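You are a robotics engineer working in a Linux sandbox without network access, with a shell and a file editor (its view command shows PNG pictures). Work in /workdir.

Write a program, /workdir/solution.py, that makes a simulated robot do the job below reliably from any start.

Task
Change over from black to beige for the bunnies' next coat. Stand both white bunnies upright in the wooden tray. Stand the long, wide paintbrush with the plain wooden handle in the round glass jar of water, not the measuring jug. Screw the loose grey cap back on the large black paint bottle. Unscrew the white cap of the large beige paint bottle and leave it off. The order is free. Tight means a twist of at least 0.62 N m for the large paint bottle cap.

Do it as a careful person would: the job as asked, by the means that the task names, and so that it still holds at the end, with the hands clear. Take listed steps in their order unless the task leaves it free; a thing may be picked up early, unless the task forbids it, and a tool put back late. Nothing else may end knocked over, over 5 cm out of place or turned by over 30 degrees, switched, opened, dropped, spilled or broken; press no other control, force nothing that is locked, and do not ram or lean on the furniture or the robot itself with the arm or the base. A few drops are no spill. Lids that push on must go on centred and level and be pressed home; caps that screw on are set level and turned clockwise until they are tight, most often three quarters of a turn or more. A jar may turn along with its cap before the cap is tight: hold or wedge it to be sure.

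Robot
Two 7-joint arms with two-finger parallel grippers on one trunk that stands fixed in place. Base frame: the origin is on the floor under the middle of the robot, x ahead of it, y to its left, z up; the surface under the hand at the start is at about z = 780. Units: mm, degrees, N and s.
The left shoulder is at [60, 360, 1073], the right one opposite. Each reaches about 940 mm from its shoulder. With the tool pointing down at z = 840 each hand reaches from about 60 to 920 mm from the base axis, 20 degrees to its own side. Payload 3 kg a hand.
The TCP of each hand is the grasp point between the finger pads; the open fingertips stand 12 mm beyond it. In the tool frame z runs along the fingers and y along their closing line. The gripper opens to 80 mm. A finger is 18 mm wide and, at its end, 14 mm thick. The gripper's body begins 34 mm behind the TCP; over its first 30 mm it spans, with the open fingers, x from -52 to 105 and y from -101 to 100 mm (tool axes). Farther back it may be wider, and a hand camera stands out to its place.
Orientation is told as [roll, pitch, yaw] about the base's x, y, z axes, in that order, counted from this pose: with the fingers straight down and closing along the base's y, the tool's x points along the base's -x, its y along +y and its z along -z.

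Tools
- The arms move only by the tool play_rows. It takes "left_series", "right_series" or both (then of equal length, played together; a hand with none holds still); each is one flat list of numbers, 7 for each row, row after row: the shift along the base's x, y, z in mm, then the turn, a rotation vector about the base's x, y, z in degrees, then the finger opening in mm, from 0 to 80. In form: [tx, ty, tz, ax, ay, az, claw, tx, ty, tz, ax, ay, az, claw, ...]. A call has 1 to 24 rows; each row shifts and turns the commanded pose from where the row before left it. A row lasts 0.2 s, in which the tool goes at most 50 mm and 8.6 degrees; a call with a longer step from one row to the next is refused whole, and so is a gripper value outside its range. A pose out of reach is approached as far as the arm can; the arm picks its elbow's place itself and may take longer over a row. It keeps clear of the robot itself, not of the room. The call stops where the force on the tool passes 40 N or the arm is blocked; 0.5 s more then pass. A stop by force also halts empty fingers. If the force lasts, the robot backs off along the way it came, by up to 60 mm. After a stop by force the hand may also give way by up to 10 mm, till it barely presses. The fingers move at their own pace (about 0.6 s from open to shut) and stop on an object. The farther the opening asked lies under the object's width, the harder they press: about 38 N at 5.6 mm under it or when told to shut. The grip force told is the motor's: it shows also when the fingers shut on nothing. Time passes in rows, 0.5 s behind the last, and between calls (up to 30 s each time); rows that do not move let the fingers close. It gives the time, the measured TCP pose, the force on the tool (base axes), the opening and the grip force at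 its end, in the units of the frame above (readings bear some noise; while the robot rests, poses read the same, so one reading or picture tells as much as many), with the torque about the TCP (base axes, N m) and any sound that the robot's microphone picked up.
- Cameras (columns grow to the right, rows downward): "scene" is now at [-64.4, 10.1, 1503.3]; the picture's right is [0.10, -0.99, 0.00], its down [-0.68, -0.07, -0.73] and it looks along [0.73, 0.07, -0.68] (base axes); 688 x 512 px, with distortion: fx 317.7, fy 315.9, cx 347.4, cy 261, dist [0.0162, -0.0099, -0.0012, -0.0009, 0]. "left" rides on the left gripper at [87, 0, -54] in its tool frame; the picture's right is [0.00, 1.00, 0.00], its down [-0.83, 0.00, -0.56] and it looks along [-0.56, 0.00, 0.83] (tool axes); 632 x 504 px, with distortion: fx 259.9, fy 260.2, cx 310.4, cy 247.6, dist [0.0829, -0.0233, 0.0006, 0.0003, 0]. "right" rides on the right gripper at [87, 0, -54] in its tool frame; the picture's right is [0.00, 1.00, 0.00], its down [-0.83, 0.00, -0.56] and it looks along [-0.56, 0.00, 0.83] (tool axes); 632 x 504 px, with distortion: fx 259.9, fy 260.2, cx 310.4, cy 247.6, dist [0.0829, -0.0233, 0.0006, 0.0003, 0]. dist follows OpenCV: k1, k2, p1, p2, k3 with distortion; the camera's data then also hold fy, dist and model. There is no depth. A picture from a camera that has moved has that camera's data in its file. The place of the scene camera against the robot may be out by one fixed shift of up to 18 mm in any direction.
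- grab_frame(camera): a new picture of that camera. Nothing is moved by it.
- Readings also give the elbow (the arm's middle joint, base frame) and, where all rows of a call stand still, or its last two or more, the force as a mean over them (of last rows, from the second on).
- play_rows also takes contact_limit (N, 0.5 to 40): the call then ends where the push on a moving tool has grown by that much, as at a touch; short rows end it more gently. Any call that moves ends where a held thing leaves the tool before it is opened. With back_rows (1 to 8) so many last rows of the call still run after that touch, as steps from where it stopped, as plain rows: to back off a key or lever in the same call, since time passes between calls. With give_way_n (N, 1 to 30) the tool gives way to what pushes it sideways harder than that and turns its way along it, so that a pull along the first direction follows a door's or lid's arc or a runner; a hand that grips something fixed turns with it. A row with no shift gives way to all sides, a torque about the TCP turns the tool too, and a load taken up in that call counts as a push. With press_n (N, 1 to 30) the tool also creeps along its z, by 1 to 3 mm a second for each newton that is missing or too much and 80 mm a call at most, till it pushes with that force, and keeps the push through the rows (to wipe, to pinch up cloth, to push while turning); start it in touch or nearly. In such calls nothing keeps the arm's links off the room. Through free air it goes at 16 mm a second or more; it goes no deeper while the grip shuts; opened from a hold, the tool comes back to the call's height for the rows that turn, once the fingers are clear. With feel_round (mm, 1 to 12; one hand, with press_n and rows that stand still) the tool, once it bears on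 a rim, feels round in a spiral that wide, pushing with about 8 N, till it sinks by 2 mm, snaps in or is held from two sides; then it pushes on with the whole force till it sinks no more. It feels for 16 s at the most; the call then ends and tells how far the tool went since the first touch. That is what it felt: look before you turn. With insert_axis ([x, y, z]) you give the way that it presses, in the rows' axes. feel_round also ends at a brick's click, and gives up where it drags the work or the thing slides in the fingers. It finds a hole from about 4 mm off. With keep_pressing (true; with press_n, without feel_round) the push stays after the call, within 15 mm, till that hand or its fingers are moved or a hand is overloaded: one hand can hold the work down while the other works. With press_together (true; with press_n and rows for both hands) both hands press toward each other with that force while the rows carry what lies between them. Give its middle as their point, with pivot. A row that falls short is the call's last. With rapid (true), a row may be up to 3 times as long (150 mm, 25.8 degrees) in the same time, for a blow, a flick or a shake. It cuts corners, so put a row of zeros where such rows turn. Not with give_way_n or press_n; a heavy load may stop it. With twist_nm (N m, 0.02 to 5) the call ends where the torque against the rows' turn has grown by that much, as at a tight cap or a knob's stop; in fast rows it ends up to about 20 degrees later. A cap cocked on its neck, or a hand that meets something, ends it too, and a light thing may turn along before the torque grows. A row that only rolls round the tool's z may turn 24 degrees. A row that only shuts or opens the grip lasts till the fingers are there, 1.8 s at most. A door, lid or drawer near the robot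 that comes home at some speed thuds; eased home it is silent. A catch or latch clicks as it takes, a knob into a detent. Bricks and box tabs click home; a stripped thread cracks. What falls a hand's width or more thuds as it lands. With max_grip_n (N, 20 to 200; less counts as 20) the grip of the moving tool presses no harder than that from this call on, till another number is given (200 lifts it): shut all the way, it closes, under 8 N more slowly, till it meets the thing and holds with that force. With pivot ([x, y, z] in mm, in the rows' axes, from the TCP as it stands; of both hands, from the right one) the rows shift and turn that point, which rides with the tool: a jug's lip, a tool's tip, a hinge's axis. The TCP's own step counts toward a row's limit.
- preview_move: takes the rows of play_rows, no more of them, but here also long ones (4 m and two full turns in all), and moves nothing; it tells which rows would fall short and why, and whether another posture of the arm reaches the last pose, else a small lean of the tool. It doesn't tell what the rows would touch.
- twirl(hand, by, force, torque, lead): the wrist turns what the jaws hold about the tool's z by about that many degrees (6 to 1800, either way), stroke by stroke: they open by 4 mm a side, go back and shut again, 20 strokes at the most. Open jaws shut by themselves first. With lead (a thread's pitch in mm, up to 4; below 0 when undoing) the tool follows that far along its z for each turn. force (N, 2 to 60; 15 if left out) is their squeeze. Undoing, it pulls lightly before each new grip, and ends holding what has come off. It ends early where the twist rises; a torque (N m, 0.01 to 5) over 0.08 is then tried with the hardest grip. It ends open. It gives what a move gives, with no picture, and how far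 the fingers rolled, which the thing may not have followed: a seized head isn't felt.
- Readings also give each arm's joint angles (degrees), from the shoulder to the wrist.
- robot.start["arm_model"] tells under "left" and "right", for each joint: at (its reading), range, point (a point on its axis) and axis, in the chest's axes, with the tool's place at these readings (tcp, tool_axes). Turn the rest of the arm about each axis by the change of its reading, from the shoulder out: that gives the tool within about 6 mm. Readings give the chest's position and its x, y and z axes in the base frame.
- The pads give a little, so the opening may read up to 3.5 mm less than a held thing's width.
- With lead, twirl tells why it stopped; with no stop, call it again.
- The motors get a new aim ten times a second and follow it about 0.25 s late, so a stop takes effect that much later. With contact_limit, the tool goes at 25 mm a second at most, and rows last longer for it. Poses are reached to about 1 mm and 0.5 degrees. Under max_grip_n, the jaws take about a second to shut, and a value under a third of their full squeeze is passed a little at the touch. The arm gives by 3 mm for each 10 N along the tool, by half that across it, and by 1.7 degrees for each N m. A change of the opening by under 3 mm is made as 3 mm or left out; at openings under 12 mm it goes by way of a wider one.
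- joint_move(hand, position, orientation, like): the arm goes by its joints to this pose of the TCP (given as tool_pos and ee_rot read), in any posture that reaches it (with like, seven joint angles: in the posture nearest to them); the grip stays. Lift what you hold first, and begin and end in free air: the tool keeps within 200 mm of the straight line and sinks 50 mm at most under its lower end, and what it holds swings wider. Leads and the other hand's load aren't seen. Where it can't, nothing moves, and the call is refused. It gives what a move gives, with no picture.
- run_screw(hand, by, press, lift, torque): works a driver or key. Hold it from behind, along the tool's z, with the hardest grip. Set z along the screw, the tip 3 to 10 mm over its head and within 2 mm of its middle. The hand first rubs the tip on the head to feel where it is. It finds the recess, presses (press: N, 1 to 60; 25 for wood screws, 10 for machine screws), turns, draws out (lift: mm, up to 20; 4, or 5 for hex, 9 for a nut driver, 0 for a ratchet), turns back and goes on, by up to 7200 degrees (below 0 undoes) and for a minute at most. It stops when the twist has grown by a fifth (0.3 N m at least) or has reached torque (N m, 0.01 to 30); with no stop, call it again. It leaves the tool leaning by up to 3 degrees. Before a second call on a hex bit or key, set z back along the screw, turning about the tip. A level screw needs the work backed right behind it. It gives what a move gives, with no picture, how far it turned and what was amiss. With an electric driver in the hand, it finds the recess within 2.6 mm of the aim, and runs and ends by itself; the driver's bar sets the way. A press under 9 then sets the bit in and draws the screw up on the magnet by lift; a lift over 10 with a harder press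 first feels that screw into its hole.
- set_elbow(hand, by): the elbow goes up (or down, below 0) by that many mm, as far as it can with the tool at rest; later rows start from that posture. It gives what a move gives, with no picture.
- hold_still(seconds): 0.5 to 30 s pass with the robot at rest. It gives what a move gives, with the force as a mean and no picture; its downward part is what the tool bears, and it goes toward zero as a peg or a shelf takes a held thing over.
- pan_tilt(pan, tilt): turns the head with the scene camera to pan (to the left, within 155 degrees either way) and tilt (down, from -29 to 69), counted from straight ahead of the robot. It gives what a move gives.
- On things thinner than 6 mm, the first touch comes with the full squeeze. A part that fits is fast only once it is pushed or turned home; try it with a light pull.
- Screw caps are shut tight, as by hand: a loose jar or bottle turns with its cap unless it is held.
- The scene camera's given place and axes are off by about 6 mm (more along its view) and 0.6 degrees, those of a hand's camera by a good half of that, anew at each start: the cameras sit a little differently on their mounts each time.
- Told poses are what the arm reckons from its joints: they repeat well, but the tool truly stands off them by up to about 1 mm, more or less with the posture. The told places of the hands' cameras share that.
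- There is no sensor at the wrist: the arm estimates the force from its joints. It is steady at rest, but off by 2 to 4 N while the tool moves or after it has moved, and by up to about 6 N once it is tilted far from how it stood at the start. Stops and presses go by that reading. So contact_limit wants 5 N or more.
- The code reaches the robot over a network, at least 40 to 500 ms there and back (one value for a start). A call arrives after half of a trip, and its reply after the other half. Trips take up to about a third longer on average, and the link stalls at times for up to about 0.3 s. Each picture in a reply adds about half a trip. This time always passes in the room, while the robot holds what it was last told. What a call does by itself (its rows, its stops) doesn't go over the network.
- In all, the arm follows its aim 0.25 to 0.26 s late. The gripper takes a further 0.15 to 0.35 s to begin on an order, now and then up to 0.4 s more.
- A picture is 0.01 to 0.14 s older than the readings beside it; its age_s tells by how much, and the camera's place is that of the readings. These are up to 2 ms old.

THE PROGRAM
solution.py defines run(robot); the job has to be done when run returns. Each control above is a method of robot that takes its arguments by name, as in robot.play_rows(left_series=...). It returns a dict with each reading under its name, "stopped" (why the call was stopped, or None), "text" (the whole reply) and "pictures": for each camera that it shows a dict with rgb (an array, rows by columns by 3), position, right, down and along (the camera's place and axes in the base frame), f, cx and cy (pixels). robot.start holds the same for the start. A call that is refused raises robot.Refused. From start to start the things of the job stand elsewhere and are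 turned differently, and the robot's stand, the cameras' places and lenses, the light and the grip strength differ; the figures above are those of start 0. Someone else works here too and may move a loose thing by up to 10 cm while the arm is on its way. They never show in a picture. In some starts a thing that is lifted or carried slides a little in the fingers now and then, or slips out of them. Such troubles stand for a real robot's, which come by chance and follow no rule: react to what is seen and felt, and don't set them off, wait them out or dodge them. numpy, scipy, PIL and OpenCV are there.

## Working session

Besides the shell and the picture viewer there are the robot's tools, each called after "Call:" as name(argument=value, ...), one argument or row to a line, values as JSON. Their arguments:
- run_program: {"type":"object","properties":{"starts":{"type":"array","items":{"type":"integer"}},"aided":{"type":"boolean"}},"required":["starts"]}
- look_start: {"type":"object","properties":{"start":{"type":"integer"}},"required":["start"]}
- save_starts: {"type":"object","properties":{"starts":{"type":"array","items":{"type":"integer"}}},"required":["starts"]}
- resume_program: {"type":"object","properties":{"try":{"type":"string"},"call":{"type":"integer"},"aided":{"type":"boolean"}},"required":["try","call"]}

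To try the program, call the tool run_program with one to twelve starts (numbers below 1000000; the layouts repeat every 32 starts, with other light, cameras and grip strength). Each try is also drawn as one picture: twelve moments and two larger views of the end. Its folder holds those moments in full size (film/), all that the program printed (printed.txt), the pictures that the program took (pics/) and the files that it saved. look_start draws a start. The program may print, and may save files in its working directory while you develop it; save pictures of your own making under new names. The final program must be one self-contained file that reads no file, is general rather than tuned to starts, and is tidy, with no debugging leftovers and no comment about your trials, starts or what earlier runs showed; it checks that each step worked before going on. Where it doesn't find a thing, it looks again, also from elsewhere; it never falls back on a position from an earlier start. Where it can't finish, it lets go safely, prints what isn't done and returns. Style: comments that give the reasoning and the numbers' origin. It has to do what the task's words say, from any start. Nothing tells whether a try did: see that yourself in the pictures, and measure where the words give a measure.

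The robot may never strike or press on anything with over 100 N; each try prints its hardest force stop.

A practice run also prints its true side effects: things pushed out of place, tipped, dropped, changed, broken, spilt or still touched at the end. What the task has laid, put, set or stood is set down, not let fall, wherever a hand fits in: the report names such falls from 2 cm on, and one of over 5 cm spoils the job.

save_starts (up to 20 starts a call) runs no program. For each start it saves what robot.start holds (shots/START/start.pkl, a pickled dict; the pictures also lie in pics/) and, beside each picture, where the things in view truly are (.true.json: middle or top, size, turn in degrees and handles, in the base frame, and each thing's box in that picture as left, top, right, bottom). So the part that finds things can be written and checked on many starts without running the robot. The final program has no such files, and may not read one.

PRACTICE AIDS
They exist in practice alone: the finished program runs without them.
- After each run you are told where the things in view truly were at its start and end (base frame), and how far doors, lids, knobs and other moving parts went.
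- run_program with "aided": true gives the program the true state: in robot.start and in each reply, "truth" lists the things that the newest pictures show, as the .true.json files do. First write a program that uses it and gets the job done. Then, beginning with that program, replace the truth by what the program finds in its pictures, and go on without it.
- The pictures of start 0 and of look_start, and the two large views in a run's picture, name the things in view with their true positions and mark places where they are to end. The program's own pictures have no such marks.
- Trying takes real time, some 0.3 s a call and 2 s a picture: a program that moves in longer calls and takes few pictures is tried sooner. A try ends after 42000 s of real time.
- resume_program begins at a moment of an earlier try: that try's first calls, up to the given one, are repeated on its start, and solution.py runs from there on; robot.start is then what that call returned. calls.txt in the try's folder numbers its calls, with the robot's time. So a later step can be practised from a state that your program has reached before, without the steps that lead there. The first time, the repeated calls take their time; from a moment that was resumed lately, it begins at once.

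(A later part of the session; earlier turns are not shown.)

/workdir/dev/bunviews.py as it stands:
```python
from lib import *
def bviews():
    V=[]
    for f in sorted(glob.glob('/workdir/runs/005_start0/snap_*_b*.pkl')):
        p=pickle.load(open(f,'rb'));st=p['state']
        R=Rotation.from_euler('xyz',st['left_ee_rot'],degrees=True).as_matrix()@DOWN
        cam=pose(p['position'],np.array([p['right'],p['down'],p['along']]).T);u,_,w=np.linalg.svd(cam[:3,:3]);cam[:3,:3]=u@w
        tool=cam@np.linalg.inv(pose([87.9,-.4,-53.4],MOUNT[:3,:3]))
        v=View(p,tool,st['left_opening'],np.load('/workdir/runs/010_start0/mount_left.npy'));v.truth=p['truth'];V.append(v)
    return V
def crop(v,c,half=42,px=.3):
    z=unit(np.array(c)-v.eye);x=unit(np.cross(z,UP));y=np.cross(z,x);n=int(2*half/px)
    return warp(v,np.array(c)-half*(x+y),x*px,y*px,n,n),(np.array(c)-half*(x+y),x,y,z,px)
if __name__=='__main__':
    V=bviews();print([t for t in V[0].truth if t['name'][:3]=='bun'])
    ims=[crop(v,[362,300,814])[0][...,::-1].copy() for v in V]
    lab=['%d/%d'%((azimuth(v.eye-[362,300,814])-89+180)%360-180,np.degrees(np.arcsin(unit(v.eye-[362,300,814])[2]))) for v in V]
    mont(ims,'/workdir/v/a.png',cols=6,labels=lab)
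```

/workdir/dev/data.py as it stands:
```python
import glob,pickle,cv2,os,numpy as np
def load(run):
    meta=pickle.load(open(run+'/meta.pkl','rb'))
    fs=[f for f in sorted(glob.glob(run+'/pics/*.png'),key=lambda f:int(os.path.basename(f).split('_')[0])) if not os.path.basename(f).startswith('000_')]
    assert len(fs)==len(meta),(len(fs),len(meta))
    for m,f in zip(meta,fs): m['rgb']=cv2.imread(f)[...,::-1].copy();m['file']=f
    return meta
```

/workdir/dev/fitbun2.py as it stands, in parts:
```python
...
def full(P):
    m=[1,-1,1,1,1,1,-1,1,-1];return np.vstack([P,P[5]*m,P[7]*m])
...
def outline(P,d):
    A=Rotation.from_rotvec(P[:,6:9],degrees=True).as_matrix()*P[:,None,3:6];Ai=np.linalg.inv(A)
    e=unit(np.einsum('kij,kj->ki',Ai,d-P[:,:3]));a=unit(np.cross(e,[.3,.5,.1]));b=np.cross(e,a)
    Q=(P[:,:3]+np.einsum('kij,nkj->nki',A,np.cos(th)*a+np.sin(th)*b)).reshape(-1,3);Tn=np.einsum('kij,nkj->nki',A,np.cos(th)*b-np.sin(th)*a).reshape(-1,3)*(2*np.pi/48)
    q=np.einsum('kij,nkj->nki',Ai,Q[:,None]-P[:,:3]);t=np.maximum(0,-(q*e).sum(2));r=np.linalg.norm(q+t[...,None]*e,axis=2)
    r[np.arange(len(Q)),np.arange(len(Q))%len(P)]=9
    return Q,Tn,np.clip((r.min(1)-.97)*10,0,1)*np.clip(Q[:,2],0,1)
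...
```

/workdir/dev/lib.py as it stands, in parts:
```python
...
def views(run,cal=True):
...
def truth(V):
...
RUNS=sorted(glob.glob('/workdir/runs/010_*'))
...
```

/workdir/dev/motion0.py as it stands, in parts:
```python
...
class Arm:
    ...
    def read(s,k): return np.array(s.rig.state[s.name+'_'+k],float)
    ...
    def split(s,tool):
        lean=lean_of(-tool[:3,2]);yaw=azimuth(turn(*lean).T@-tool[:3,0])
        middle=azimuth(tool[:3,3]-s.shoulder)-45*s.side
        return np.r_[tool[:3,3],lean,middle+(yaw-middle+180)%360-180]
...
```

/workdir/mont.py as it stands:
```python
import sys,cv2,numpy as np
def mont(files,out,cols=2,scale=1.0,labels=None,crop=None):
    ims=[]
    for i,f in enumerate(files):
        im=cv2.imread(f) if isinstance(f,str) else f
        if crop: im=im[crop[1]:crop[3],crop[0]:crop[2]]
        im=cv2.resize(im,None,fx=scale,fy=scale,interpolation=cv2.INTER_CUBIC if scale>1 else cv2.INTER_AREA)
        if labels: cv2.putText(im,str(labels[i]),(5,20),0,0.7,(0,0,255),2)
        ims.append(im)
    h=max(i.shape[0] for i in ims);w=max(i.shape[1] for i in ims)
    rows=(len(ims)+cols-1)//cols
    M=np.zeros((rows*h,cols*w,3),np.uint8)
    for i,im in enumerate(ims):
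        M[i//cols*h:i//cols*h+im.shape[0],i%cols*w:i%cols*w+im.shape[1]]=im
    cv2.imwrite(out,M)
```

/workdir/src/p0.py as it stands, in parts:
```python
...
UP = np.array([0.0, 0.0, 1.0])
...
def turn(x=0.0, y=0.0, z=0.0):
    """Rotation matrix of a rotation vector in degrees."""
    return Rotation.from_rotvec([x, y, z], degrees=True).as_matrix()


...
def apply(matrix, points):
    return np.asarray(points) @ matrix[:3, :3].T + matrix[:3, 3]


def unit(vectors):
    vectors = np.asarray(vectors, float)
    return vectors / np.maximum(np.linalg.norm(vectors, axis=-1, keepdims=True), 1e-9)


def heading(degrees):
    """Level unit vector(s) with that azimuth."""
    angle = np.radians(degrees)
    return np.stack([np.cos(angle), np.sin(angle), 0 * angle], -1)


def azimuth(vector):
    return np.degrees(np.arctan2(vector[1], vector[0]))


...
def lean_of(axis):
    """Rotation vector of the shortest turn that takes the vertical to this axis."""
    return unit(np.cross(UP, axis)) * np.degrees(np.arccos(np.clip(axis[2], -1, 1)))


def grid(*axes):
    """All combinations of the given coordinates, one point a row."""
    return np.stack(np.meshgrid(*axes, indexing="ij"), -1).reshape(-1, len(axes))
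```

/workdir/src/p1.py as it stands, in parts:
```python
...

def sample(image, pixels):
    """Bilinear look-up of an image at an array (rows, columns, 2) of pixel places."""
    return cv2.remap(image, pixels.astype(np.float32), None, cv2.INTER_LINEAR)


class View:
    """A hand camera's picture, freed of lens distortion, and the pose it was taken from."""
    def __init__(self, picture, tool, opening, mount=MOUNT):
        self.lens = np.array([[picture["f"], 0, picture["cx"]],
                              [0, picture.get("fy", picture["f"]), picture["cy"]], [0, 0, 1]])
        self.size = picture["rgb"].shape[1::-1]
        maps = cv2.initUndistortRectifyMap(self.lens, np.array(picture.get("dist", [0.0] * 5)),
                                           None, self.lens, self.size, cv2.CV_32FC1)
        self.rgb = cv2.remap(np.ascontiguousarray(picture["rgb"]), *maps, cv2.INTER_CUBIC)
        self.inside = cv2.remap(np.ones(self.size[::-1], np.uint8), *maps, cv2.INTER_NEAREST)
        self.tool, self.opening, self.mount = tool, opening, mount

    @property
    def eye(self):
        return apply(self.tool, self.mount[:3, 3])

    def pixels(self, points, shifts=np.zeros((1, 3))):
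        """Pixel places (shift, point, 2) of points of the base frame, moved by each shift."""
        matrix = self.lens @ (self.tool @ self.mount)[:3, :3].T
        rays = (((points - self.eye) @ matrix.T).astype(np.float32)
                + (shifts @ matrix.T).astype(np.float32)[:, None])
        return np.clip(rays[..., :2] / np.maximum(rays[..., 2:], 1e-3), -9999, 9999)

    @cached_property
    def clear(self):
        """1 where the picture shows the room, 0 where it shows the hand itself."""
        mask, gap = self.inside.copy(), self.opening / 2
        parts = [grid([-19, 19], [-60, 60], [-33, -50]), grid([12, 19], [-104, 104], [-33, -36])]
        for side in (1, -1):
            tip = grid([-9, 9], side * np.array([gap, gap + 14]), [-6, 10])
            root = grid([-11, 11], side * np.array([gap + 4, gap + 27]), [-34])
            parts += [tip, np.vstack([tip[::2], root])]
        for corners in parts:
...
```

```bash
cd /workdir; python - <<'E'
s=open('src/p1.py').read()
s=s.replace('''def sample(image, pixels):''','''# Tints (see View.tints) of the materials, and how far light and shade move them.
TINTS = {
    "plaster": ((-0.20, 0.015, -0.050), (0.30, 0.022, 0.022)),
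    "grey": ((-0.22, -0.070, 0.050), (0.25, 0.028, 0.024)),
    "white": ((-0.10, 0.000, -0.010), (0.25, 0.030, 0.030)),
    "water": ((-0.30, -0.050, 0.003), (0.25, 0.022, 0.022)),
    "pine": ((-0.15, 0.070, -0.170), (0.30, 0.040, 0.060)),
    "bamboo": ((-0.35, 0.145, -0.290), (0.30, 0.050, 0.080)),
    "beige": ((-0.60, 0.160, -0.270), (0.35, 0.080, 0.140)),
    "teal": ((-1.10, -0.650, -0.080), (0.50, 0.300, 0.120)),
    "black": ((-2.90, 0.000, 0.000), (0.80, 0.400, 0.400)),
}


def sample(image, pixels):''')
s=s.replace('''        self.tool, self.opening, self.mount = tool, opening, mount
''','''        self.tool, self.opening, self.mount = tool, opening, mount
        self.likeness = {}
''')
s=s.replace('''    @cached_property
    def edges(self):''','''    def like(self, material):
        """How much each pixel looks like the material (0 to 1), and self.clear."""
        if material not in self.likeness:
            middle, spread = np.float32(TINTS[material])
            match = np.exp(-0.5 * (((self.tints - middle) / spread) ** 2).sum(2))
            self.likeness[material] = np.dstack([match * self.clear, self.clear])
        return self.likeness[material]

    @cached_property
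    def edges(self):''')
open('src/p1.py','w').write(s)
E
cat > src/p2.py <<'E'
# --------------------------------------------------------------------- shapes
# Sizes were measured in rectified close views. A shape's origin is under its middle.

def ring(radius, z, count=12):
    return radius * heading(np.arange(count) * 360 / count) + z * UP


def strokes(corners, pitch=4.0):
    """Points along a polyline, and the step from each to the next."""
    points, steps = [], []
    for a, b in zip(np.array(corners, float), np.array(corners[1:], float)):
        count = int(np.ceil(np.linalg.norm(b - a) / pitch))
        points.append(a + (np.arange(count)[:, None] + 0.5) / count * (b - a))
        steps.append(np.tile((b - a) / count, (count, 1)))
    return np.vstack(points), np.vstack(steps)


class Shape:
    """What a kind of thing looks like and how much room it takes.

    probes: (material, points, bulge, weight). The material shows (or, with a weight
        below nought, does not show) that far from the points towards the camera.
    balls: rows of x, y, z, radius that together fill the thing's top side.
    """
    rests = [np.eye(4)]     # the ways it can lie on the bench
    yaws = [0]              # the turns about the vertical that look different
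    pitch = 5               # grid pitch of the search by colour
    turned_probes = False   # whether the search by colour has to try the yaws too

    def __init__(self, probes, balls, least):
        self.probes, self.balls, self.least = probes, np.array(balls, float), least

    def outline(self, eye):
        """Points on the edges that show from the eye, and a step along the edge at each."""
        raise NotImplementedError


class Round(Shape):
    """A thing with a vertical axis: whole rings, rings whose near half shows, and a wall."""

    def __init__(self, whole, near, wall, probes, least):
        self.whole, self.near, self.wall = whole, near, wall
        radius, _, top = wall
        super().__init__(probes, [(0, 0, max(top, *(z for _, z in whole)) - radius, radius)], least)

    def outline(self, eye):
        lines = []
        for radius, z in self.whole:
            lines.append(strokes(radius * heading(np.linspace(0, 360, 37)) + z * UP, 99))
        radius, foot, top = self.wall
        reach = np.linalg.norm(eye[:2])
        if reach > radius + 5:
            half = np.degrees(np.arccos(radius / reach))
            rim = heading(azimuth(eye) + np.linspace(-half, half, 15))
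            lines += [strokes(r * rim + z * UP, 99) for r, z in self.near]
            lines += [strokes([radius * u + foot * UP, radius * u + top * UP]) for u in rim[[0, -1]]]
        return [np.vstack(part) for part in zip(*lines)]


class Flat(Shape):
    """A low thing whose edges are the same lines from wherever it is seen."""
    turned_probes = True

    def __init__(self, lines, yaws, pitch, probes, balls, least):
        super().__init__(probes, balls, least)
        self.lines = [np.vstack(part) for part in zip(*(strokes(line, 5) for line in lines))]
        self.yaws, self.pitch = yaws, pitch

    def outline(self, eye):
        return self.lines


class Bunny(Shape):
    """A bunny as ellipsoids; x runs from its nose to its tail."""
    PARTS = np.array([  # middle, half axes, rotation vector
        [6.8, 0, 12.2, 19.5, 16.7, 16.8, 0, 0, 0],          # body
        [-12.8, 0, 31, 14.7, 13.8, 11.9, 0, -19, 0],        # head
        [-0.9, -3.2, 47.4, 6.5, 4, 12.7, -3, 2, 7],         # upright ear
        [3.1, 4.8, 42.1, 5.7, 4.2, 9.6, -11, 25, -4],       # bent ear
        [7.8, 1.2, 45.3, 6, 8.5, 3.8, -10, 24, 29],
        [-9.5, 12.1, 4.5, 9.6, 4.8, 5.4, 0, -8, -4],        # feet
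        [-9.5, -12.1, 4.5, 9.6, 4.8, 5.4, 0, -8, 4],
        [25.1, 0, 14.4, 4.4, 5.5, 4.2, 0, 0, 0]])           # tail
    # The directions that point down where that model lies stably: on its base, on
    # either side and on its face.
    DOWNS = [(0, 0, -1), (0.1, 0.97, 0.21), (0.1, -0.96, 0.26), (-0.95, 0, -0.31)]
    yaws = np.arange(0, 360, 15)

    def __init__(self):
        self.middles = self.PARTS[:, :3]
        self.forms = np.array([turn(*part[6:]) * part[3:6] for part in self.PARTS])
        self.inverses = np.linalg.inv(self.forms)
        self.rests = [np.eye(4)]
        for down in unit(self.DOWNS[1:]):
            axes = turn(*lean_of(-down)).T
            depth = np.max(self.middles @ down + np.linalg.norm(down @ self.forms, axis=1))
            self.rests.append(pose([*-(axes @ [0, 0, 25])[:2], depth], axes))
        super().__init__(
            [("plaster", ring(7, 20, 5), 0, 1), ("plaster", ring(52, 10), 0, -1)],
            np.c_[self.middles, self.PARTS[:, 3:6].max(1)], least=(0.15, 0.3))

    def outline(self, eye):
        # In the space where an ellipsoid is the unit ball its outline is a great circle.
        sight = unit(np.einsum("kij,kj->ki", self.inverses, eye - self.middles))
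        a = unit(np.cross(sight, [0.3, 0.5, 0.1]))
        b = np.cross(sight, a)
        part = np.repeat(np.arange(len(a)), np.round(self.PARTS[:, 3:6].sum(1) * 0.7).astype(int))
        pitch = 2 * np.pi / np.bincount(part)[part, None]
        angle = np.cumsum(pitch, 0)
        cos, sin, forms = np.cos(angle), np.sin(angle), self.forms[part]
        points = self.middles[part] + np.einsum("nij,nj->ni", forms, cos * a[part] + sin * b[part])
        steps = pitch * np.einsum("nij,nj->ni", forms, cos * b[part] - sin * a[part])
        local = np.einsum("kij,nkj->nki", self.inverses, points[:, None] - self.middles)
        nearest = local + np.maximum(0, -(local * sight).sum(2))[..., None] * sight
        shows = (np.linalg.norm(nearest, axis=2).min(1) > 0.999) & (points[:, 2] > 0)
        return points[shows], steps[shows]


def axis_points(*heights):
    return grid([0], [0], heights).astype(float)


def cap_shape(material):
    return Round(whole=[(25, 24)], near=[(25.5, 1)], wall=(25.5, 2, 22), least=(0.3, 0.4),
                 probes=[(material, ring(13, 24, 8), 0, 1), (material, ring(42, 24), 0, -0.7)])


def box_line(half_x, half_y, z):
    return [(half_x * i, half_y * j, z) for i, j in ((1, 1), (-1, 1), (-1, -1), (1, -1), (1, 1))]


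BUNNY = Bunny()
GREY_CAP = cap_shape("grey")
BLACK_BOTTLE = Round(
    whole=[(17.7, 143)], near=[(25, 96), (25, 115)], wall=(25, 10, 118), least=(0.4, 0.4),
    probes=[("black", ring(9, 143, 6), 0, 0.5), ("black", ring(31, 143), 0, -0.3),
            ("black", axis_points(40, 60, 80), 25, 0.3), ("teal", axis_points(101, 110), 25, 0.2)])
BEIGE_BOTTLE = Round(
    whole=[(25, 151)], near=[(25, 96), (25, 115), (25.5, 127)], wall=(25, 10, 148), least=(0.4, 0.3),
    probes=[("beige", axis_points(15, 40, 60, 80), 25, 0.45), ("teal", axis_points(101, 110), 25, 0.3),
            ("white", ring(15, 151, 6), 0, 0.25), ("beige", ring(60, 50), 0, -0.3)])
JAR = Round(
    whole=[(40, 96), (37, 96), (35, 48)], near=[(38, 2)], wall=(40, 10, 90), least=(0.25, 0.3),
    probes=[("water", ring(18, 48, 8), 0, 1), ("water", ring(60, 48), 0, -0.7)])
TRAY_FLOOR = 5
TRAY = Flat(
    lines=[box_line(149, 74, 21), box_line(143, 68, 22)], yaws=np.arange(0, 180, 6), pitch=10,
    probes=[("bamboo", grid([-125, -60, 0, 60, 125], [-50, 0, 50], [10]), 0, 1),
            ("bamboo", strokes(box_line(170, 95, 10), 50)[0], 0, -1)],
    balls=np.pad(strokes(box_line(145, 70, 16), 6)[0], ((0, 0), (0, 1)), constant_values=6),
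    least=(0.3, 0.3))
# The brush's x runs towards the bristles: the handle to 70, then the ferrule, to 107.
BRUSH_TIP, BRUSH_AXIS = 130, 5.5
BRUSH = Flat(
    lines=[[(x, side * half, BRUSH_AXIS) for x, half in ((-128, 2.5), (-60, 4.8), (20, 6.5),
                                                        (100, 6.5), (BRUSH_TIP, 7.5))]
           for side in (1, -1)] + [[(x, -7, BRUSH_AXIS), (x, 7, BRUSH_AXIS)] for x in (71, 107, 130)],
    yaws=np.arange(0, 360, 3), pitch=4,
    probes=[("pine", grid([-110, -90, -45, -25, -5, 15, 55, 118], [0], [8]), 0, 1),
            ("pine", grid([-145, 82, 97, 145], [0], [8]), 0, -0.5),
            ("pine", grid([-70, 0, 70], [-20, 20], [8]), 0, -0.7)],
    balls=grid(np.arange(-125, 126, 5), [0], [BRUSH_AXIS], [7]), least=(0.3, 0.4))


# ------------------------------------------------------------- finding things

def colour_scores(probes, views, place, shifts):
    """How well the colours fit a shape at the place, moved by each of the shifts."""
    score = np.zeros(len(shifts))
    for material, points, bulge, weight in probes:
        sums = np.zeros((len(shifts), 2))
        for view in views:
            towards = unit((view.eye - place[:3, 3] - shifts) * [1, 1, 0]) * bulge
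            pixels = view.pixels(apply(place, points), shifts + towards)
            sums += sample(view.like(material), pixels).mean(1)
        score += weight * sums[:, 0] / np.maximum(sums[:, 1], 0.6)
    return score


def edge_scores(shape, views, place, shifts):
    """Mean strength of the edges that run along a shape's outline, for each shift."""
    total, seen, most = np.zeros(len(shifts)), np.zeros(len(shifts)), 1e-9
    for view in views:
        points, steps = shape.outline(apply(np.linalg.inv(place), view.eye))
        at, ahead = view.pixels(apply(place, np.vstack([points, points + steps / 4]))).reshape(2, -1, 2)
        shows = sample(view.clear, at[None])[0]
        if shows.mean() < 0.3:
            continue
        dx, dy = (ahead - at).T
        length = np.hypot(dx, dy) + 1e-6
        field = sample(view.edges, view.pixels(apply(place, points), shifts))
        total -= field[..., 0] @ ((dx * dx - dy * dy) / length) + field[..., 1] @ (2 * dx * dy / length)
        seen += field[..., 2] @ length
        most = max(most, 0.7 * length[shows > 0].mean() * len(length))
    return total / np.maximum(seen, most)


class Sighting:
    """A shape at a place: its spot on the bench, its yaw and the way that it lies."""

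    def __init__(self, shape, spot, yaw=0.0, rest=0, colour=0.0, edges=0.0):
        self.shape, self.spot, self.yaw, self.rest = shape, np.array(spot, float), yaw, rest
        self.colour, self.edges = colour, edges

    @property
    def footing(self):
        return pose(self.spot, turn(z=self.yaw))

    @property
    def pose(self):
        return self.footing @ self.shape.rests[self.rest]

    @property
    def score(self):
        return self.colour + self.edges

    @property
    def sure(self):
        return self.colour > self.shape.least[0] and self.edges > self.shape.least[1]

    def gap(self, other):
        return np.linalg.norm((self.spot - other.spot)[:2])


def best_near(guess, views, reach, pitch, yaws, rests):
    """The best match on a grid round a guess, over the given yaws and ways to lie."""
    steps = np.arange(-reach, reach + pitch / 2, pitch)
    shifts, shape, best, colours = grid(steps, steps, [0]), guess.shape, None, None
    for yaw, rest in product(yaws, rests):
        trial = Sighting(shape, guess.spot, yaw, rest)
        if colours is None or shape.turned_probes:
            colours = colour_scores(shape.probes, views, trial.footing, shifts)
        edges = edge_scores(shape, views, trial.pose, shifts)
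        # Colour tells roughly where the thing is; the edges tell exactly.
        merit = edges + 0.3 * colours
        i = merit.argmax()
        if best is None or merit[i] > best[0]:
            best = merit[i], Sighting(shape, guess.spot + shifts[i], yaw, rest, colours[i], edges[i])
    return best[1]


def polish(guess, views, reach=4.0):
    """Close in on the best match near a guess, to a quarter of a millimetre."""
    yaws = guess.shape.yaws
    swing = (yaws[1] - yaws[0]) / 3 if len(yaws) > 1 else 0
    for reach, pitch in ((reach, 1), (1.5, 0.5), (0.5, 0.25)):
        turns = sorted({guess.yaw + swing * pitch * k for k in range(-2, 3)})
        guess = best_near(guess, views, reach, pitch, turns, [guess.rest])
    return guess


def search(shape, views, spots, floor, count=4):
    """Sightings of a shape, best first. Colour picks a few of the spots; edges judge them."""
    spots = np.c_[spots, floor(spots)]
    if shape.turned_probes:
        material, points = shape.probes[0][:2]
        middle = [(material, points.mean(0, keepdims=True) * UP, 0, 1)]
        spots = spots[colour_scores(middle, views, pose(), spots) > 0.25]
    if not len(spots):
        return []
    yaws = shape.yaws if shape.turned_probes else [0]
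    scores = np.array([colour_scores(shape.probes, views, pose(axes=turn(z=yaw)), spots)
                       for yaw in yaws])
    found = []
    while len(found) < count and scores.max() > 0.5 * shape.least[0]:
        k, i = np.unravel_index(scores.argmax(), scores.shape)
        scores[:, np.linalg.norm(spots - spots[i], axis=1) < 30] = 0
        turns = yaws[k] + (yaws[1] - yaws[0]) * np.linspace(-1, 1, 5) if len(yaws) > 1 else shape.yaws
        guess = Sighting(shape, spots[i])
        guesses = [best_near(guess, views, 14, 2, turns, [rest]) for rest in range(len(shape.rests))]
        found.append(max((polish(guess, views) for guess in guesses), key=lambda s: s.score))
    return sorted(found, key=lambda s: -s.score)


E
python - <<'E'
s=open('/workdir/src/p1.py').read()
s=s.replace('''    return cv2.remap(image, pixels.astype(np.float32), None, cv2.INTER_LINEAR)
''','''    return np.concatenate([cv2.remap(image, pixels[i:i + 30000], None, cv2.INTER_LINEAR)
                           for i in range(0, len(pixels), 30000)])      # remap's size limit
''')
open('/workdir/src/p1.py','w').write(s)
E
cat > dev/evalp.py <<'E'
from lib import *
SH=dict(black=BLACK_BOTTLE,beige=BEIGE_BOTTLE,cap=GREY_CAP,jar=JAR,tray=TRAY,brush=BRUSH,bunnies=BUNNY)
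flat=lambda s:np.full(len(s),780.)
def show(n,F,ts):
    out=[]
    for f in F:
        c=apply(f.pose,[0,0,29.5 if n=='bunnies' else 0]);t=min(ts,key=lambda t:np.linalg.norm((c-t['centre'])[:2]));e=(c-t['centre'])[:2];per=180 if n=='tray' else 360
        dy=(azimuth(f.pose[:3,0])-t['yaw']+per/2)%per-per/2 if len(f.shape.yaws)>1 else 0
        out.append(('[%.1f %.1f %.0fd r%d c%.2f e%.2f]'%(*e,dy,f.rest,f.colour,f.edges)) if np.linalg.norm(e)<25 else '(%d %d c%.2f e%.2f)'%(*c[:2],f.colour,f.edges))
    return ' '.join(out)
if __name__=='__main__':
  names=sys.argv[1].split(',') if len(sys.argv)>1 else SH
  VV={r:views(r) for r in RUNS}
  for n in names:
    sh=SH[n]
    for run,V in VV.items():
        T=truth(V);ts=T[n] if n=='bunnies' else [T[n]];t0=time.time()
        F=search(sh,V[:6],grid(np.arange(200,950,sh.pitch),np.arange(-750,850,sh.pitch)),flat)
        print(n,run[-2:],'S',show(n,F,ts),'%.1fs'%(time.time()-t0))
        for t in ts:
            W=[v for v in V if v.tag.endswith(str(tuple(t['centre'])))];st=np.arange(-120,121,sh.pitch)
            F=search(sh,W,grid(st,st)+t['centre'][:2]+[1.3,-.7],flat,2);print('        C',show(n,F,ts))
E
cd dev; time python evalp.py
```

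```text
black t0 S [-0.2 0.2 0d r0 c0.74 e1.24] (657 746 c0.27 e0.26) (472 584 c0.08 e0.36) (489 -121 c0.23 e0.20) 0.7s
        C [0.8 0.3 0d r0 c0.81 e1.57]
black t1 S [0.0 0.2 0d r0 c0.74 e1.22] (256 137 c0.34 e0.66) (260 -135 c0.10 e0.86) (276 400 c0.25 e0.15) 0.8s
        C [0.5 0.6 0d r0 c0.80 e1.57]
black 13 S [0.8 -0.8 0d r0 c0.85 e1.44] (255 -135 c0.32 e0.68) (257 135 c0.20 e0.63) (491 616 c0.19 e0.22) 0.8s
        C [0.8 -0.5 0d r0 c0.84 e1.45]
black t2 S [2.0 0.5 0d r0 c0.72 e1.43] (466 675 c0.27 e0.28) (244 -126 c-0.03 e0.11) 0.7s
        C [1.5 0.5 0d r0 c0.82 e1.56]
black t5 S [0.2 -0.2 0d r0 c0.80 e1.34] (461 617 c0.35 e0.24) (573 30 c0.29 e0.19) (540 677 c0.29 e0.00) 0.8s
        C [0.8 -0.5 0d r0 c0.76 e1.50]
black t7 S [0.5 -1.0 0d r0 c0.66 e1.28] (255 132 c0.31 e0.77) (256 -134 c0.32 e0.73) (209 127 c0.30 e0.00) 0.8s
        C [0.3 -0.2 0d r0 c0.77 e1.53]
beige t0 S [-0.5 0.2 0d r0 c0.63 e0.93] (413 301 c0.48 e0.23) (421 411 c0.46 e0.08) (424 235 c0.34 e0.15) 0.6s
        C [0.3 0.3 0d r0 c0.65 e0.94] [11.3 1.3 0d r0 c0.39 e0.20]
beige t1 S [-0.5 0.2 0d r0 c0.56 e0.92] (385 125 c0.47 e0.17) (400 147 c0.47 e0.13) (464 356 c0.42 e0.12) 0.6s
        C (377 135 c0.46 e0.18) (388 153 c0.50 e0.10)
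beige 13 S [0.5 -0.5 0d r0 c0.41 e0.88] (392 568 c0.49 e0.10) (348 589 c0.57 e0.01) (412 562 c0.45 e0.08) 0.6s
        C [0.5 -0.2 0d r0 c0.39 e0.88] [0.5 -0.2 0d r0 c0.39 e0.88]
beige t2 S [1.5 1.0 0d r0 c0.46 e1.08] (324 697 c0.48 e0.16) (313 670 c0.50 e0.07) (446 500 c0.44 e0.13) 0.6s
        C [0.8 0.3 0d r0 c0.44 e0.89] [0.8 0.3 0d r0 c0.44 e0.89]
beige t5 S [0.0 0.2 0d r0 c0.57 e1.11] (317 564 c0.55 e0.14) (345 573 c0.56 e0.04) (387 533 c0.34 e0.14) 0.6s
        C [0.1 -0.2 0d r0 c0.51 e0.79] (201 45 c0.24 e0.06)
beige t7 S [-0.2 -0.5 0d r0 c0.60 e0.80] (458 200 c0.42 e0.12) (474 256 c0.42 e0.08) (473 440 c0.36 e0.04) 0.6s
        C [-0.2 -0.5 0d r0 c0.39 e0.80] (469 215 c0.39 e0.15)
cap t0 S [-1.0 -0.8 0d r0 c0.92 e0.97] (561 -572 c0.02 e0.31) (623 -623 c0.01 e0.27) (626 -724 c-0.04 e0.15) 0.4s
        C [-0.2 0.1 0d r0 c0.91 e0.69] [-4.4 -5.7 0d r0 c0.92 e0.47]
cap t1 S [-2.2 -0.8 0d r0 c0.88 e0.82] (665 -727 c0.01 e0.26) (610 -587 c0.26 e0.01) (558 -748 c-0.03 e0.22) 0.4s
        C [-0.7 -0.2 0d r0 c0.94 e0.64] [-6.4 -5.7 0d r0 c0.93 e0.43]
cap 13 S [-0.5 -0.5 0d r0 c0.84 e0.80] [0.0 -2.0 0d r0 c0.85 e0.76] [-2.8 -10.0 0d r0 c0.82 e0.35] (559 -638 c-0.01 e0.26) 0.4s
        C [0.6 -0.4 0d r0 c0.90 e0.70] [-2.4 -5.7 0d r0 c0.89 e0.46]
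cap t2 S [1.0 0.5 0d r0 c0.65 e0.80] [-6.0 11.0 0d r0 c0.60 e0.41] (442 -350 c0.15 e0.39) (424 -368 c0.17 e0.34) 0.4s
        C [-0.4 -1.0 0d r0 c0.86 e0.69] [-1.9 -5.7 0d r0 c0.84 e0.53]
cap t5 S [-0.5 -0.2 0d r0 c0.92 e0.90] [2.8 -10.0 0d r0 c0.81 e0.35] (511 -660 c0.12 e0.24) (621 -634 c0.05 e0.20) 0.4s
        C [-0.2 -0.4 0d r0 c0.93 e0.61] [-5.7 -5.7 0d r0 c0.93 e0.42]
cap t7 S [-1.5 0.2 0d r0 c0.80 e0.83] [-1.5 0.0 0d r0 c0.80 e0.83] [0.0 0.0 0d r0 c0.81 e0.77] (682 -409 c-0.01 e0.14) 0.4s
        C [0.6 0.5 0d r0 c0.93 e0.70] [-1.9 -5.7 0d r0 c0.92 e0.47]
jar t0 S [-2.0 1.0 0d r0 c0.56 e0.79] [-2.0 1.0 0d r0 c0.56 e0.79] [-2.0 1.0 0d r0 c0.56 e0.79] [15.0 0.2 0d r0 c0.62 e0.11] 0.5s
        C [0.6 -1.7 0d r0 c0.61 e0.73] [-1.4 1.1 0d r0 c0.59 e0.72]
jar t1 S [-1.8 1.8 0d r0 c0.59 e0.75] [-8.0 1.2 0d r0 c0.66 e0.50] [-9.5 -4.5 0d r0 c0.66 e0.39] [-7.2 -18.5 0d r0 c0.60 e0.28] 0.5s
        C [-3.7 -0.2 0d r0 c0.69 e0.58] [-2.7 9.3 0d r0 c0.67 e0.37]
jar 13 S [-1.5 -2.8 0d r0 c0.48 e0.72] [-1.5 -2.8 0d r0 c0.48 e0.72] [-6.0 0.0 0d r0 c0.47 e0.46] [-0.5 21.0 0d r0 c0.48 e0.23] 0.5s
        C [-0.9 -1.9 0d r0 c0.60 e0.67] [6.3 -1.2 0d r0 c0.64 e0.38]
jar t2 S [-1.5 -3.0 0d r0 c0.46 e0.70] [-1.5 -3.0 0d r0 c0.46 e0.70] (951 -556 c0.33 e0.16) (869 -356 c0.20 e0.23) 0.5s
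        C [-2.2 0.1 0d r0 c0.44 e0.67] [1.3 4.3 0d r0 c0.48 e0.42]
jar t5 S [-0.8 -2.2 0d r0 c0.76 e0.78] [-0.8 -2.2 0d r0 c0.76 e0.78] [1.5 3.0 0d r0 c0.61 e0.63] [0.2 -17.0 0d r0 c0.66 e0.31] 0.5s
        C [-0.4 1.6 0d r0 c0.66 e0.52] [6.3 0.3 0d r0 c0.66 e0.32]
jar t7 S [-1.2 0.5 0d r0 c0.69 e0.81] [-4.5 5.0 0d r0 c0.69 e0.55] [6.0 1.0 0d r0 c0.60 e0.52] (923 -530 c0.23 e0.24) 0.5s
        C [0.1 -0.2 0d r0 c0.55 e0.66] [-3.7 0.8 0d r0 c0.55 e0.49]
tray t0 S [-4.5 -1.0 0d r0 c0.68 e1.06] [-4.5 -12.8 0d r0 c0.67 e0.94] [-4.5 13.8 0d r0 c0.61 e0.86] [-11.5 -1.2 0d r0 c0.62 e0.76] 0.5s
        C [-0.7 0.1 0d r0 c0.78 e1.04] [-0.7 11.1 0d r0 c0.70 e0.82]
tray t1 S [1.0 -1.0 0d r0 c0.65 e1.01] [-4.2 -10.0 0d r0 c0.62 e0.81] [7.8 10.2 0d r0 c0.56 e0.78] [-10.0 0.0 -10d r0 c0.54 e0.47] 0.5s
        C [0.1 -0.2 0d r0 c0.79 e1.00] [-7.2 -12.2 0d r0 c0.70 e0.80]
tray 13 S [-0.5 -1.5 -0d r0 c0.68 e1.01] [-4.8 -0.2 -0d r0 c0.62 e1.00] [-3.0 -11.8 0d r0 c0.63 e0.82] [3.0 12.2 0d r0 c0.59 e0.74] 0.5s
        C [-0.7 0.1 0d r0 c0.73 e0.97] [-8.7 -0.7 2d r0 c0.67 e0.70]
tray t2 S [-0.5 -0.8 0d r0 c0.73 e1.06] [5.0 -0.2 0d r0 c0.72 e0.82] [-2.0 9.0 0d r0 c0.69 e0.77] [-3.2 -16.8 0d r0 c0.60 e0.84] 0.6s
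        C [-1.4 1.0 0d r0 c0.79 e1.00] [-2.4 9.3 0d r0 c0.73 e0.79]
tray t5 S [-4.5 -2.5 1d r0 c0.65 e0.98] [-6.8 7.0 1d r0 c0.62 e0.81] [-1.8 -14.0 1d r0 c0.60 e0.83] [-9.0 -3.0 -1d r0 c0.65 e0.69] 0.5s
        C [0.1 -0.7 1d r0 c0.66 e1.03] [-2.9 -12.2 1d r0 c0.66 e0.71]
tray t7 S [-2.2 -1.2 0d r0 c0.76 e0.92] [-2.8 -6.0 0d r0 c0.74 e0.84] [-10.0 -2.0 -2d r0 c0.73 e0.70] [-0.8 14.0 0d r0 c0.68 e0.69] 0.6s
        C [-1.7 -0.7 0d r0 c0.80 e0.96] [-0.7 10.3 0d r0 c0.77 e0.76]
brush t0 S (219 313 c0.62 e0.87) [-6.8 4.8 0d r0 c0.48 e0.85] (524 -365 c0.73 e0.59) (214 776 c0.46 e0.39) 1.4s
        C [0.3 1.6 0d r0 c0.85 e0.88] (524 -368 c0.81 e0.64)
brush t1 S (269 786 c0.53 e0.96) [-7.8 4.0 0d r0 c0.52 e0.83] (268 829 c0.53 e0.80) (570 -416 c0.50 e0.74) 4.1s
        C [-0.5 1.1 -0d r0 c0.85 e0.87] (575 -408 c0.82 e0.63)
brush 13 S (267 790 c0.50 e0.91) [-6.2 0.2 0d r0 c0.48 e0.89] (572 -315 c0.40 e0.75) (582 -223 c0.11 e0.83) 3.8s
        C [-4.5 4.3 0d r0 c0.53 e0.82] (574 -305 c0.52 e0.73)
brush t2 S (218 741 c0.48 e1.04) [-4.2 0.2 -1d r0 c0.67 e0.77] (523 -214 c0.47 e0.73) (216 775 c0.49 e0.71) 1.7s
        C [0.3 1.8 -0d r0 c0.81 e0.84] (524 -214 c0.78 e0.65)
brush t5 S (218 260 c0.74 e0.98) [-6.2 -0.2 0d r0 c0.59 e0.82] (217 -317 c0.38 e0.67) (220 794 c0.77 e0.25) 1.4s
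        C [0.3 1.3 -0d r0 c0.82 e0.84] (524 -318 c0.76 e0.63)
brush t7 S [-5.5 2.2 0d r0 c0.49 e0.86] (267 818 c0.36 e0.82) (582 -124 c0.21 e0.82) (570 -212 c0.26 e0.74) 4.7s
        C [1.5 3.3 -0d r0 c0.85 e0.89] (576 -200 c0.57 e0.72)
bunnies t0 S [-0.5 -0.8 2d r0 c0.74 e0.46] [-0.5 -1.2 4d r0 c0.66 e0.48] (812 -368 c0.51 e0.38) [-1.4 -7.0 22d r3 c0.62 e0.24] 2.1s
        C [-1.0 -0.7 4d r0 c0.62 e0.64] [-0.5 -1.0 -1d r0 c0.53 e0.51]
        C [-0.2 -0.7 5d r0 c0.72 e0.79] [-0.7 -1.0 3d r0 c0.61 e0.61]
bunnies t1 S [-1.2 0.2 9d r0 c0.67 e0.41] [-1.5 -0.5 8d r0 c0.61 e0.41] [-1.0 -0.5 8d r0 c0.61 e0.40] (811 830 c0.58 e0.43) 2.1s
        C [1.3 0.1 5d r0 c0.69 e0.52] [0.5 0.5 4d r0 c0.66 e0.43]
        C [1.0 -0.7 5d r0 c0.67 e0.63] [0.3 -0.5 5d r0 c0.68 e0.51]
bunnies 13 S [-6.8 1.8 12d r0 c0.67 e0.29] [2.0 -1.2 6d r0 c0.53 e0.39] [2.0 -1.2 6d r0 c0.53 e0.39] (854 -310 c0.57 e0.29) 2.4s
        C [0.3 1.1 -2d r0 c0.70 e0.62] [0.3 0.1 5d r0 c0.75 e0.54]
        C [0.3 -0.2 5d r0 c0.60 e0.55] [-0.2 0.6 -2d r0 c0.57 e0.47]
bunnies t2 S [2.0 0.5 4d r0 c0.60 e0.46] [2.0 0.5 4d r0 c0.60 e0.46] [2.5 0.8 7d r0 c0.49 e0.45] (686 -742 c0.49 e0.34) 1.9s
        C [1.5 1.1 5d r0 c0.63 e0.59] [1.5 1.1 5d r0 c0.63 e0.59]
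        C [1.8 1.1 6d r0 c0.68 e0.59] [1.3 1.3 4d r0 c0.68 e0.57]
bunnies t5 S [0.0 0.5 4d r0 c0.71 e0.51] [1.2 -0.7 -2d r2 c0.59 e0.56] [-5.5 6.5 -174d r0 c0.69 e0.28] [3.3 2.4 136d r2 c0.51 e0.29] 2.4s
        C [-0.5 1.1 6d r0 c0.62 e0.55] [-7.5 -0.7 -173d r0 c0.70 e0.30]
        C [0.3 0.5 -1d r2 c0.77 e0.75] [-10.2 5.6 -50d r0 c0.72 e0.32]
bunnies t7 S [0.0 -0.2 7d r0 c0.63 e0.42] [5.1 15.5 -175d r2 c0.68 e0.23] [-1.0 2.4 -26d r2 c0.64 e0.26] [2.9 6.3 -2d r2 c0.64 e0.25] 2.4s
        C [0.3 0.6 4d r0 c0.56 e0.45] [0.8 9.3 -45d r2 c0.62 e0.27]
        C [0.3 0.6 4d r0 c0.72 e0.73] [-0.5 -0.7 3d r0 c0.57 e0.50]
real	1m6.795s
user	1m6.545s
sys	0m2.973s
```

```bash
cd /workdir/dev; cat > t.py <<'E'
from lib import *
import bunviews
V=bunviews.bviews();g=polish(Sighting(BUNNY,[362,300,785],89),V);print(g.spot,g.yaw,g.edges)
VV=[views(r) for r in RUNS];TT=[truth(V) for V in VV]
class Ring(Shape):
    def __init__(s,r,z,part): s.r,s.z,s.part=r,z,part
    def outline(s,eye):
        a=azimuth(eye)+(np.linspace(-70,70,15) if s.part==0 else np.linspace(110,250,15) if s.part==1 else np.r_[np.linspace(70,110,5)])
        return strokes(s.r*heading(a)+s.z*UP,99)
ims=[]
for n,rs,zs in(('cap',np.arange(18,30,.5),np.arange(-4,32,1.)),('jar',np.arange(30,44,.5),np.arange(-4,104,1.)),('beige',np.arange(18,30,.5),np.arange(85,160,1.)),('black',np.arange(14,28,.5),np.arange(85,150,1.))):
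    M=np.zeros((len(zs),len(rs),3))
    for V,T in zip(VV,TT):
        c=np.array([*T[n]['centre'][:2],780.]);W=[v for v in V if np.linalg.norm((v.eye-c)[:2])<260]
        for part in(0,1,2):
            for j,r in enumerate(rs): M[:,j,part]+=edge_scores(Ring(r,zs.mean(),part),W,pose(c),(zs-zs.mean())[:,None]*UP)/len(VV)
    im=np.clip(np.hstack([M[...,0],M[...,1],M[...,2]])[::-1]*200,0,255).astype(np.uint8);im=cv2.cvtColor(cv2.resize(im,None,fx=5,fy=6,interpolation=0),cv2.COLOR_GRAY2BGR)
    for i,z in enumerate(zs[::-1]):
        if z%5==0: cv2.putText(im,'%d'%z,(0,i*6+6),0,.35,(0,255,255))
    for k in range(3):
        for j,r in enumerate(rs):
            if r%4==0: cv2.putText(im,'%d'%r,((k*len(rs)+j)*5-4,10),0,.35,(0,255,0))
    ims.append(im)
    A=M.mean(2);pk=(A==ndimage.maximum_filter(A,5))&(A>.3)
    print(n,[(float(rs[j]),float(zs[i]),M[i,j].round(2).tolist()) for i,j in zip(*np.nonzero(pk))])
mont(ims,'/workdir/v/a.png',cols=4)
E
python t.py
```

```text
[362.   299.75 785.  ] 94.0 0.8892952359244244
cap [(29.5, 4.0, [0.88, 0.21, 0.56]), (29.5, 14.0, [0.53, 0.74, 0.39]), (24.5, 22.0, [1.01, 0.99, 0.59])]
jar [(41.0, 6.0, [1.35, 0.37, 0.49]), (36.5, 17.0, [1.13, 0.54, 0.37]), (39.0, 32.0, [0.95, 0.35, 0.52]), (37.5, 44.0, [0.77, 1.32, 0.57]), (41.5, 62.0, [0.53, 0.13, 0.66]), (41.0, 70.0, [0.51, 0.22, 0.79]), (31.5, 85.0, [0.62, 0.08, 0.69]), (34.0, 93.0, [0.93, 0.72, 0.75]), (38.0, 96.0, [0.85, 0.97, 1.06])]
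beige [(25.5, 99.0, [1.39, 0.02, 0.75]), (25.5, 119.0, [1.17, -0.01, 0.54]), (26.0, 128.0, [0.99, 0.03, 0.7]), (26.0, 133.0, [0.77, 0.07, 0.72]), (24.0, 150.0, [0.77, 0.86, 0.78])]
black [(25.5, 93.0, [1.25, -0.03, 0.88]), (25.5, 99.0, [1.24, -0.05, 1.0]), (26.0, 105.0, [0.6, -0.06, 1.0]), (25.5, 119.0, [1.33, 0.15, 1.29]), (20.5, 128.0, [0.9, 0.19, 0.36]), (23.5, 129.0, [0.32, 0.31, 0.62]), (17.5, 143.0, [1.87, 1.87, 1.61])]
```

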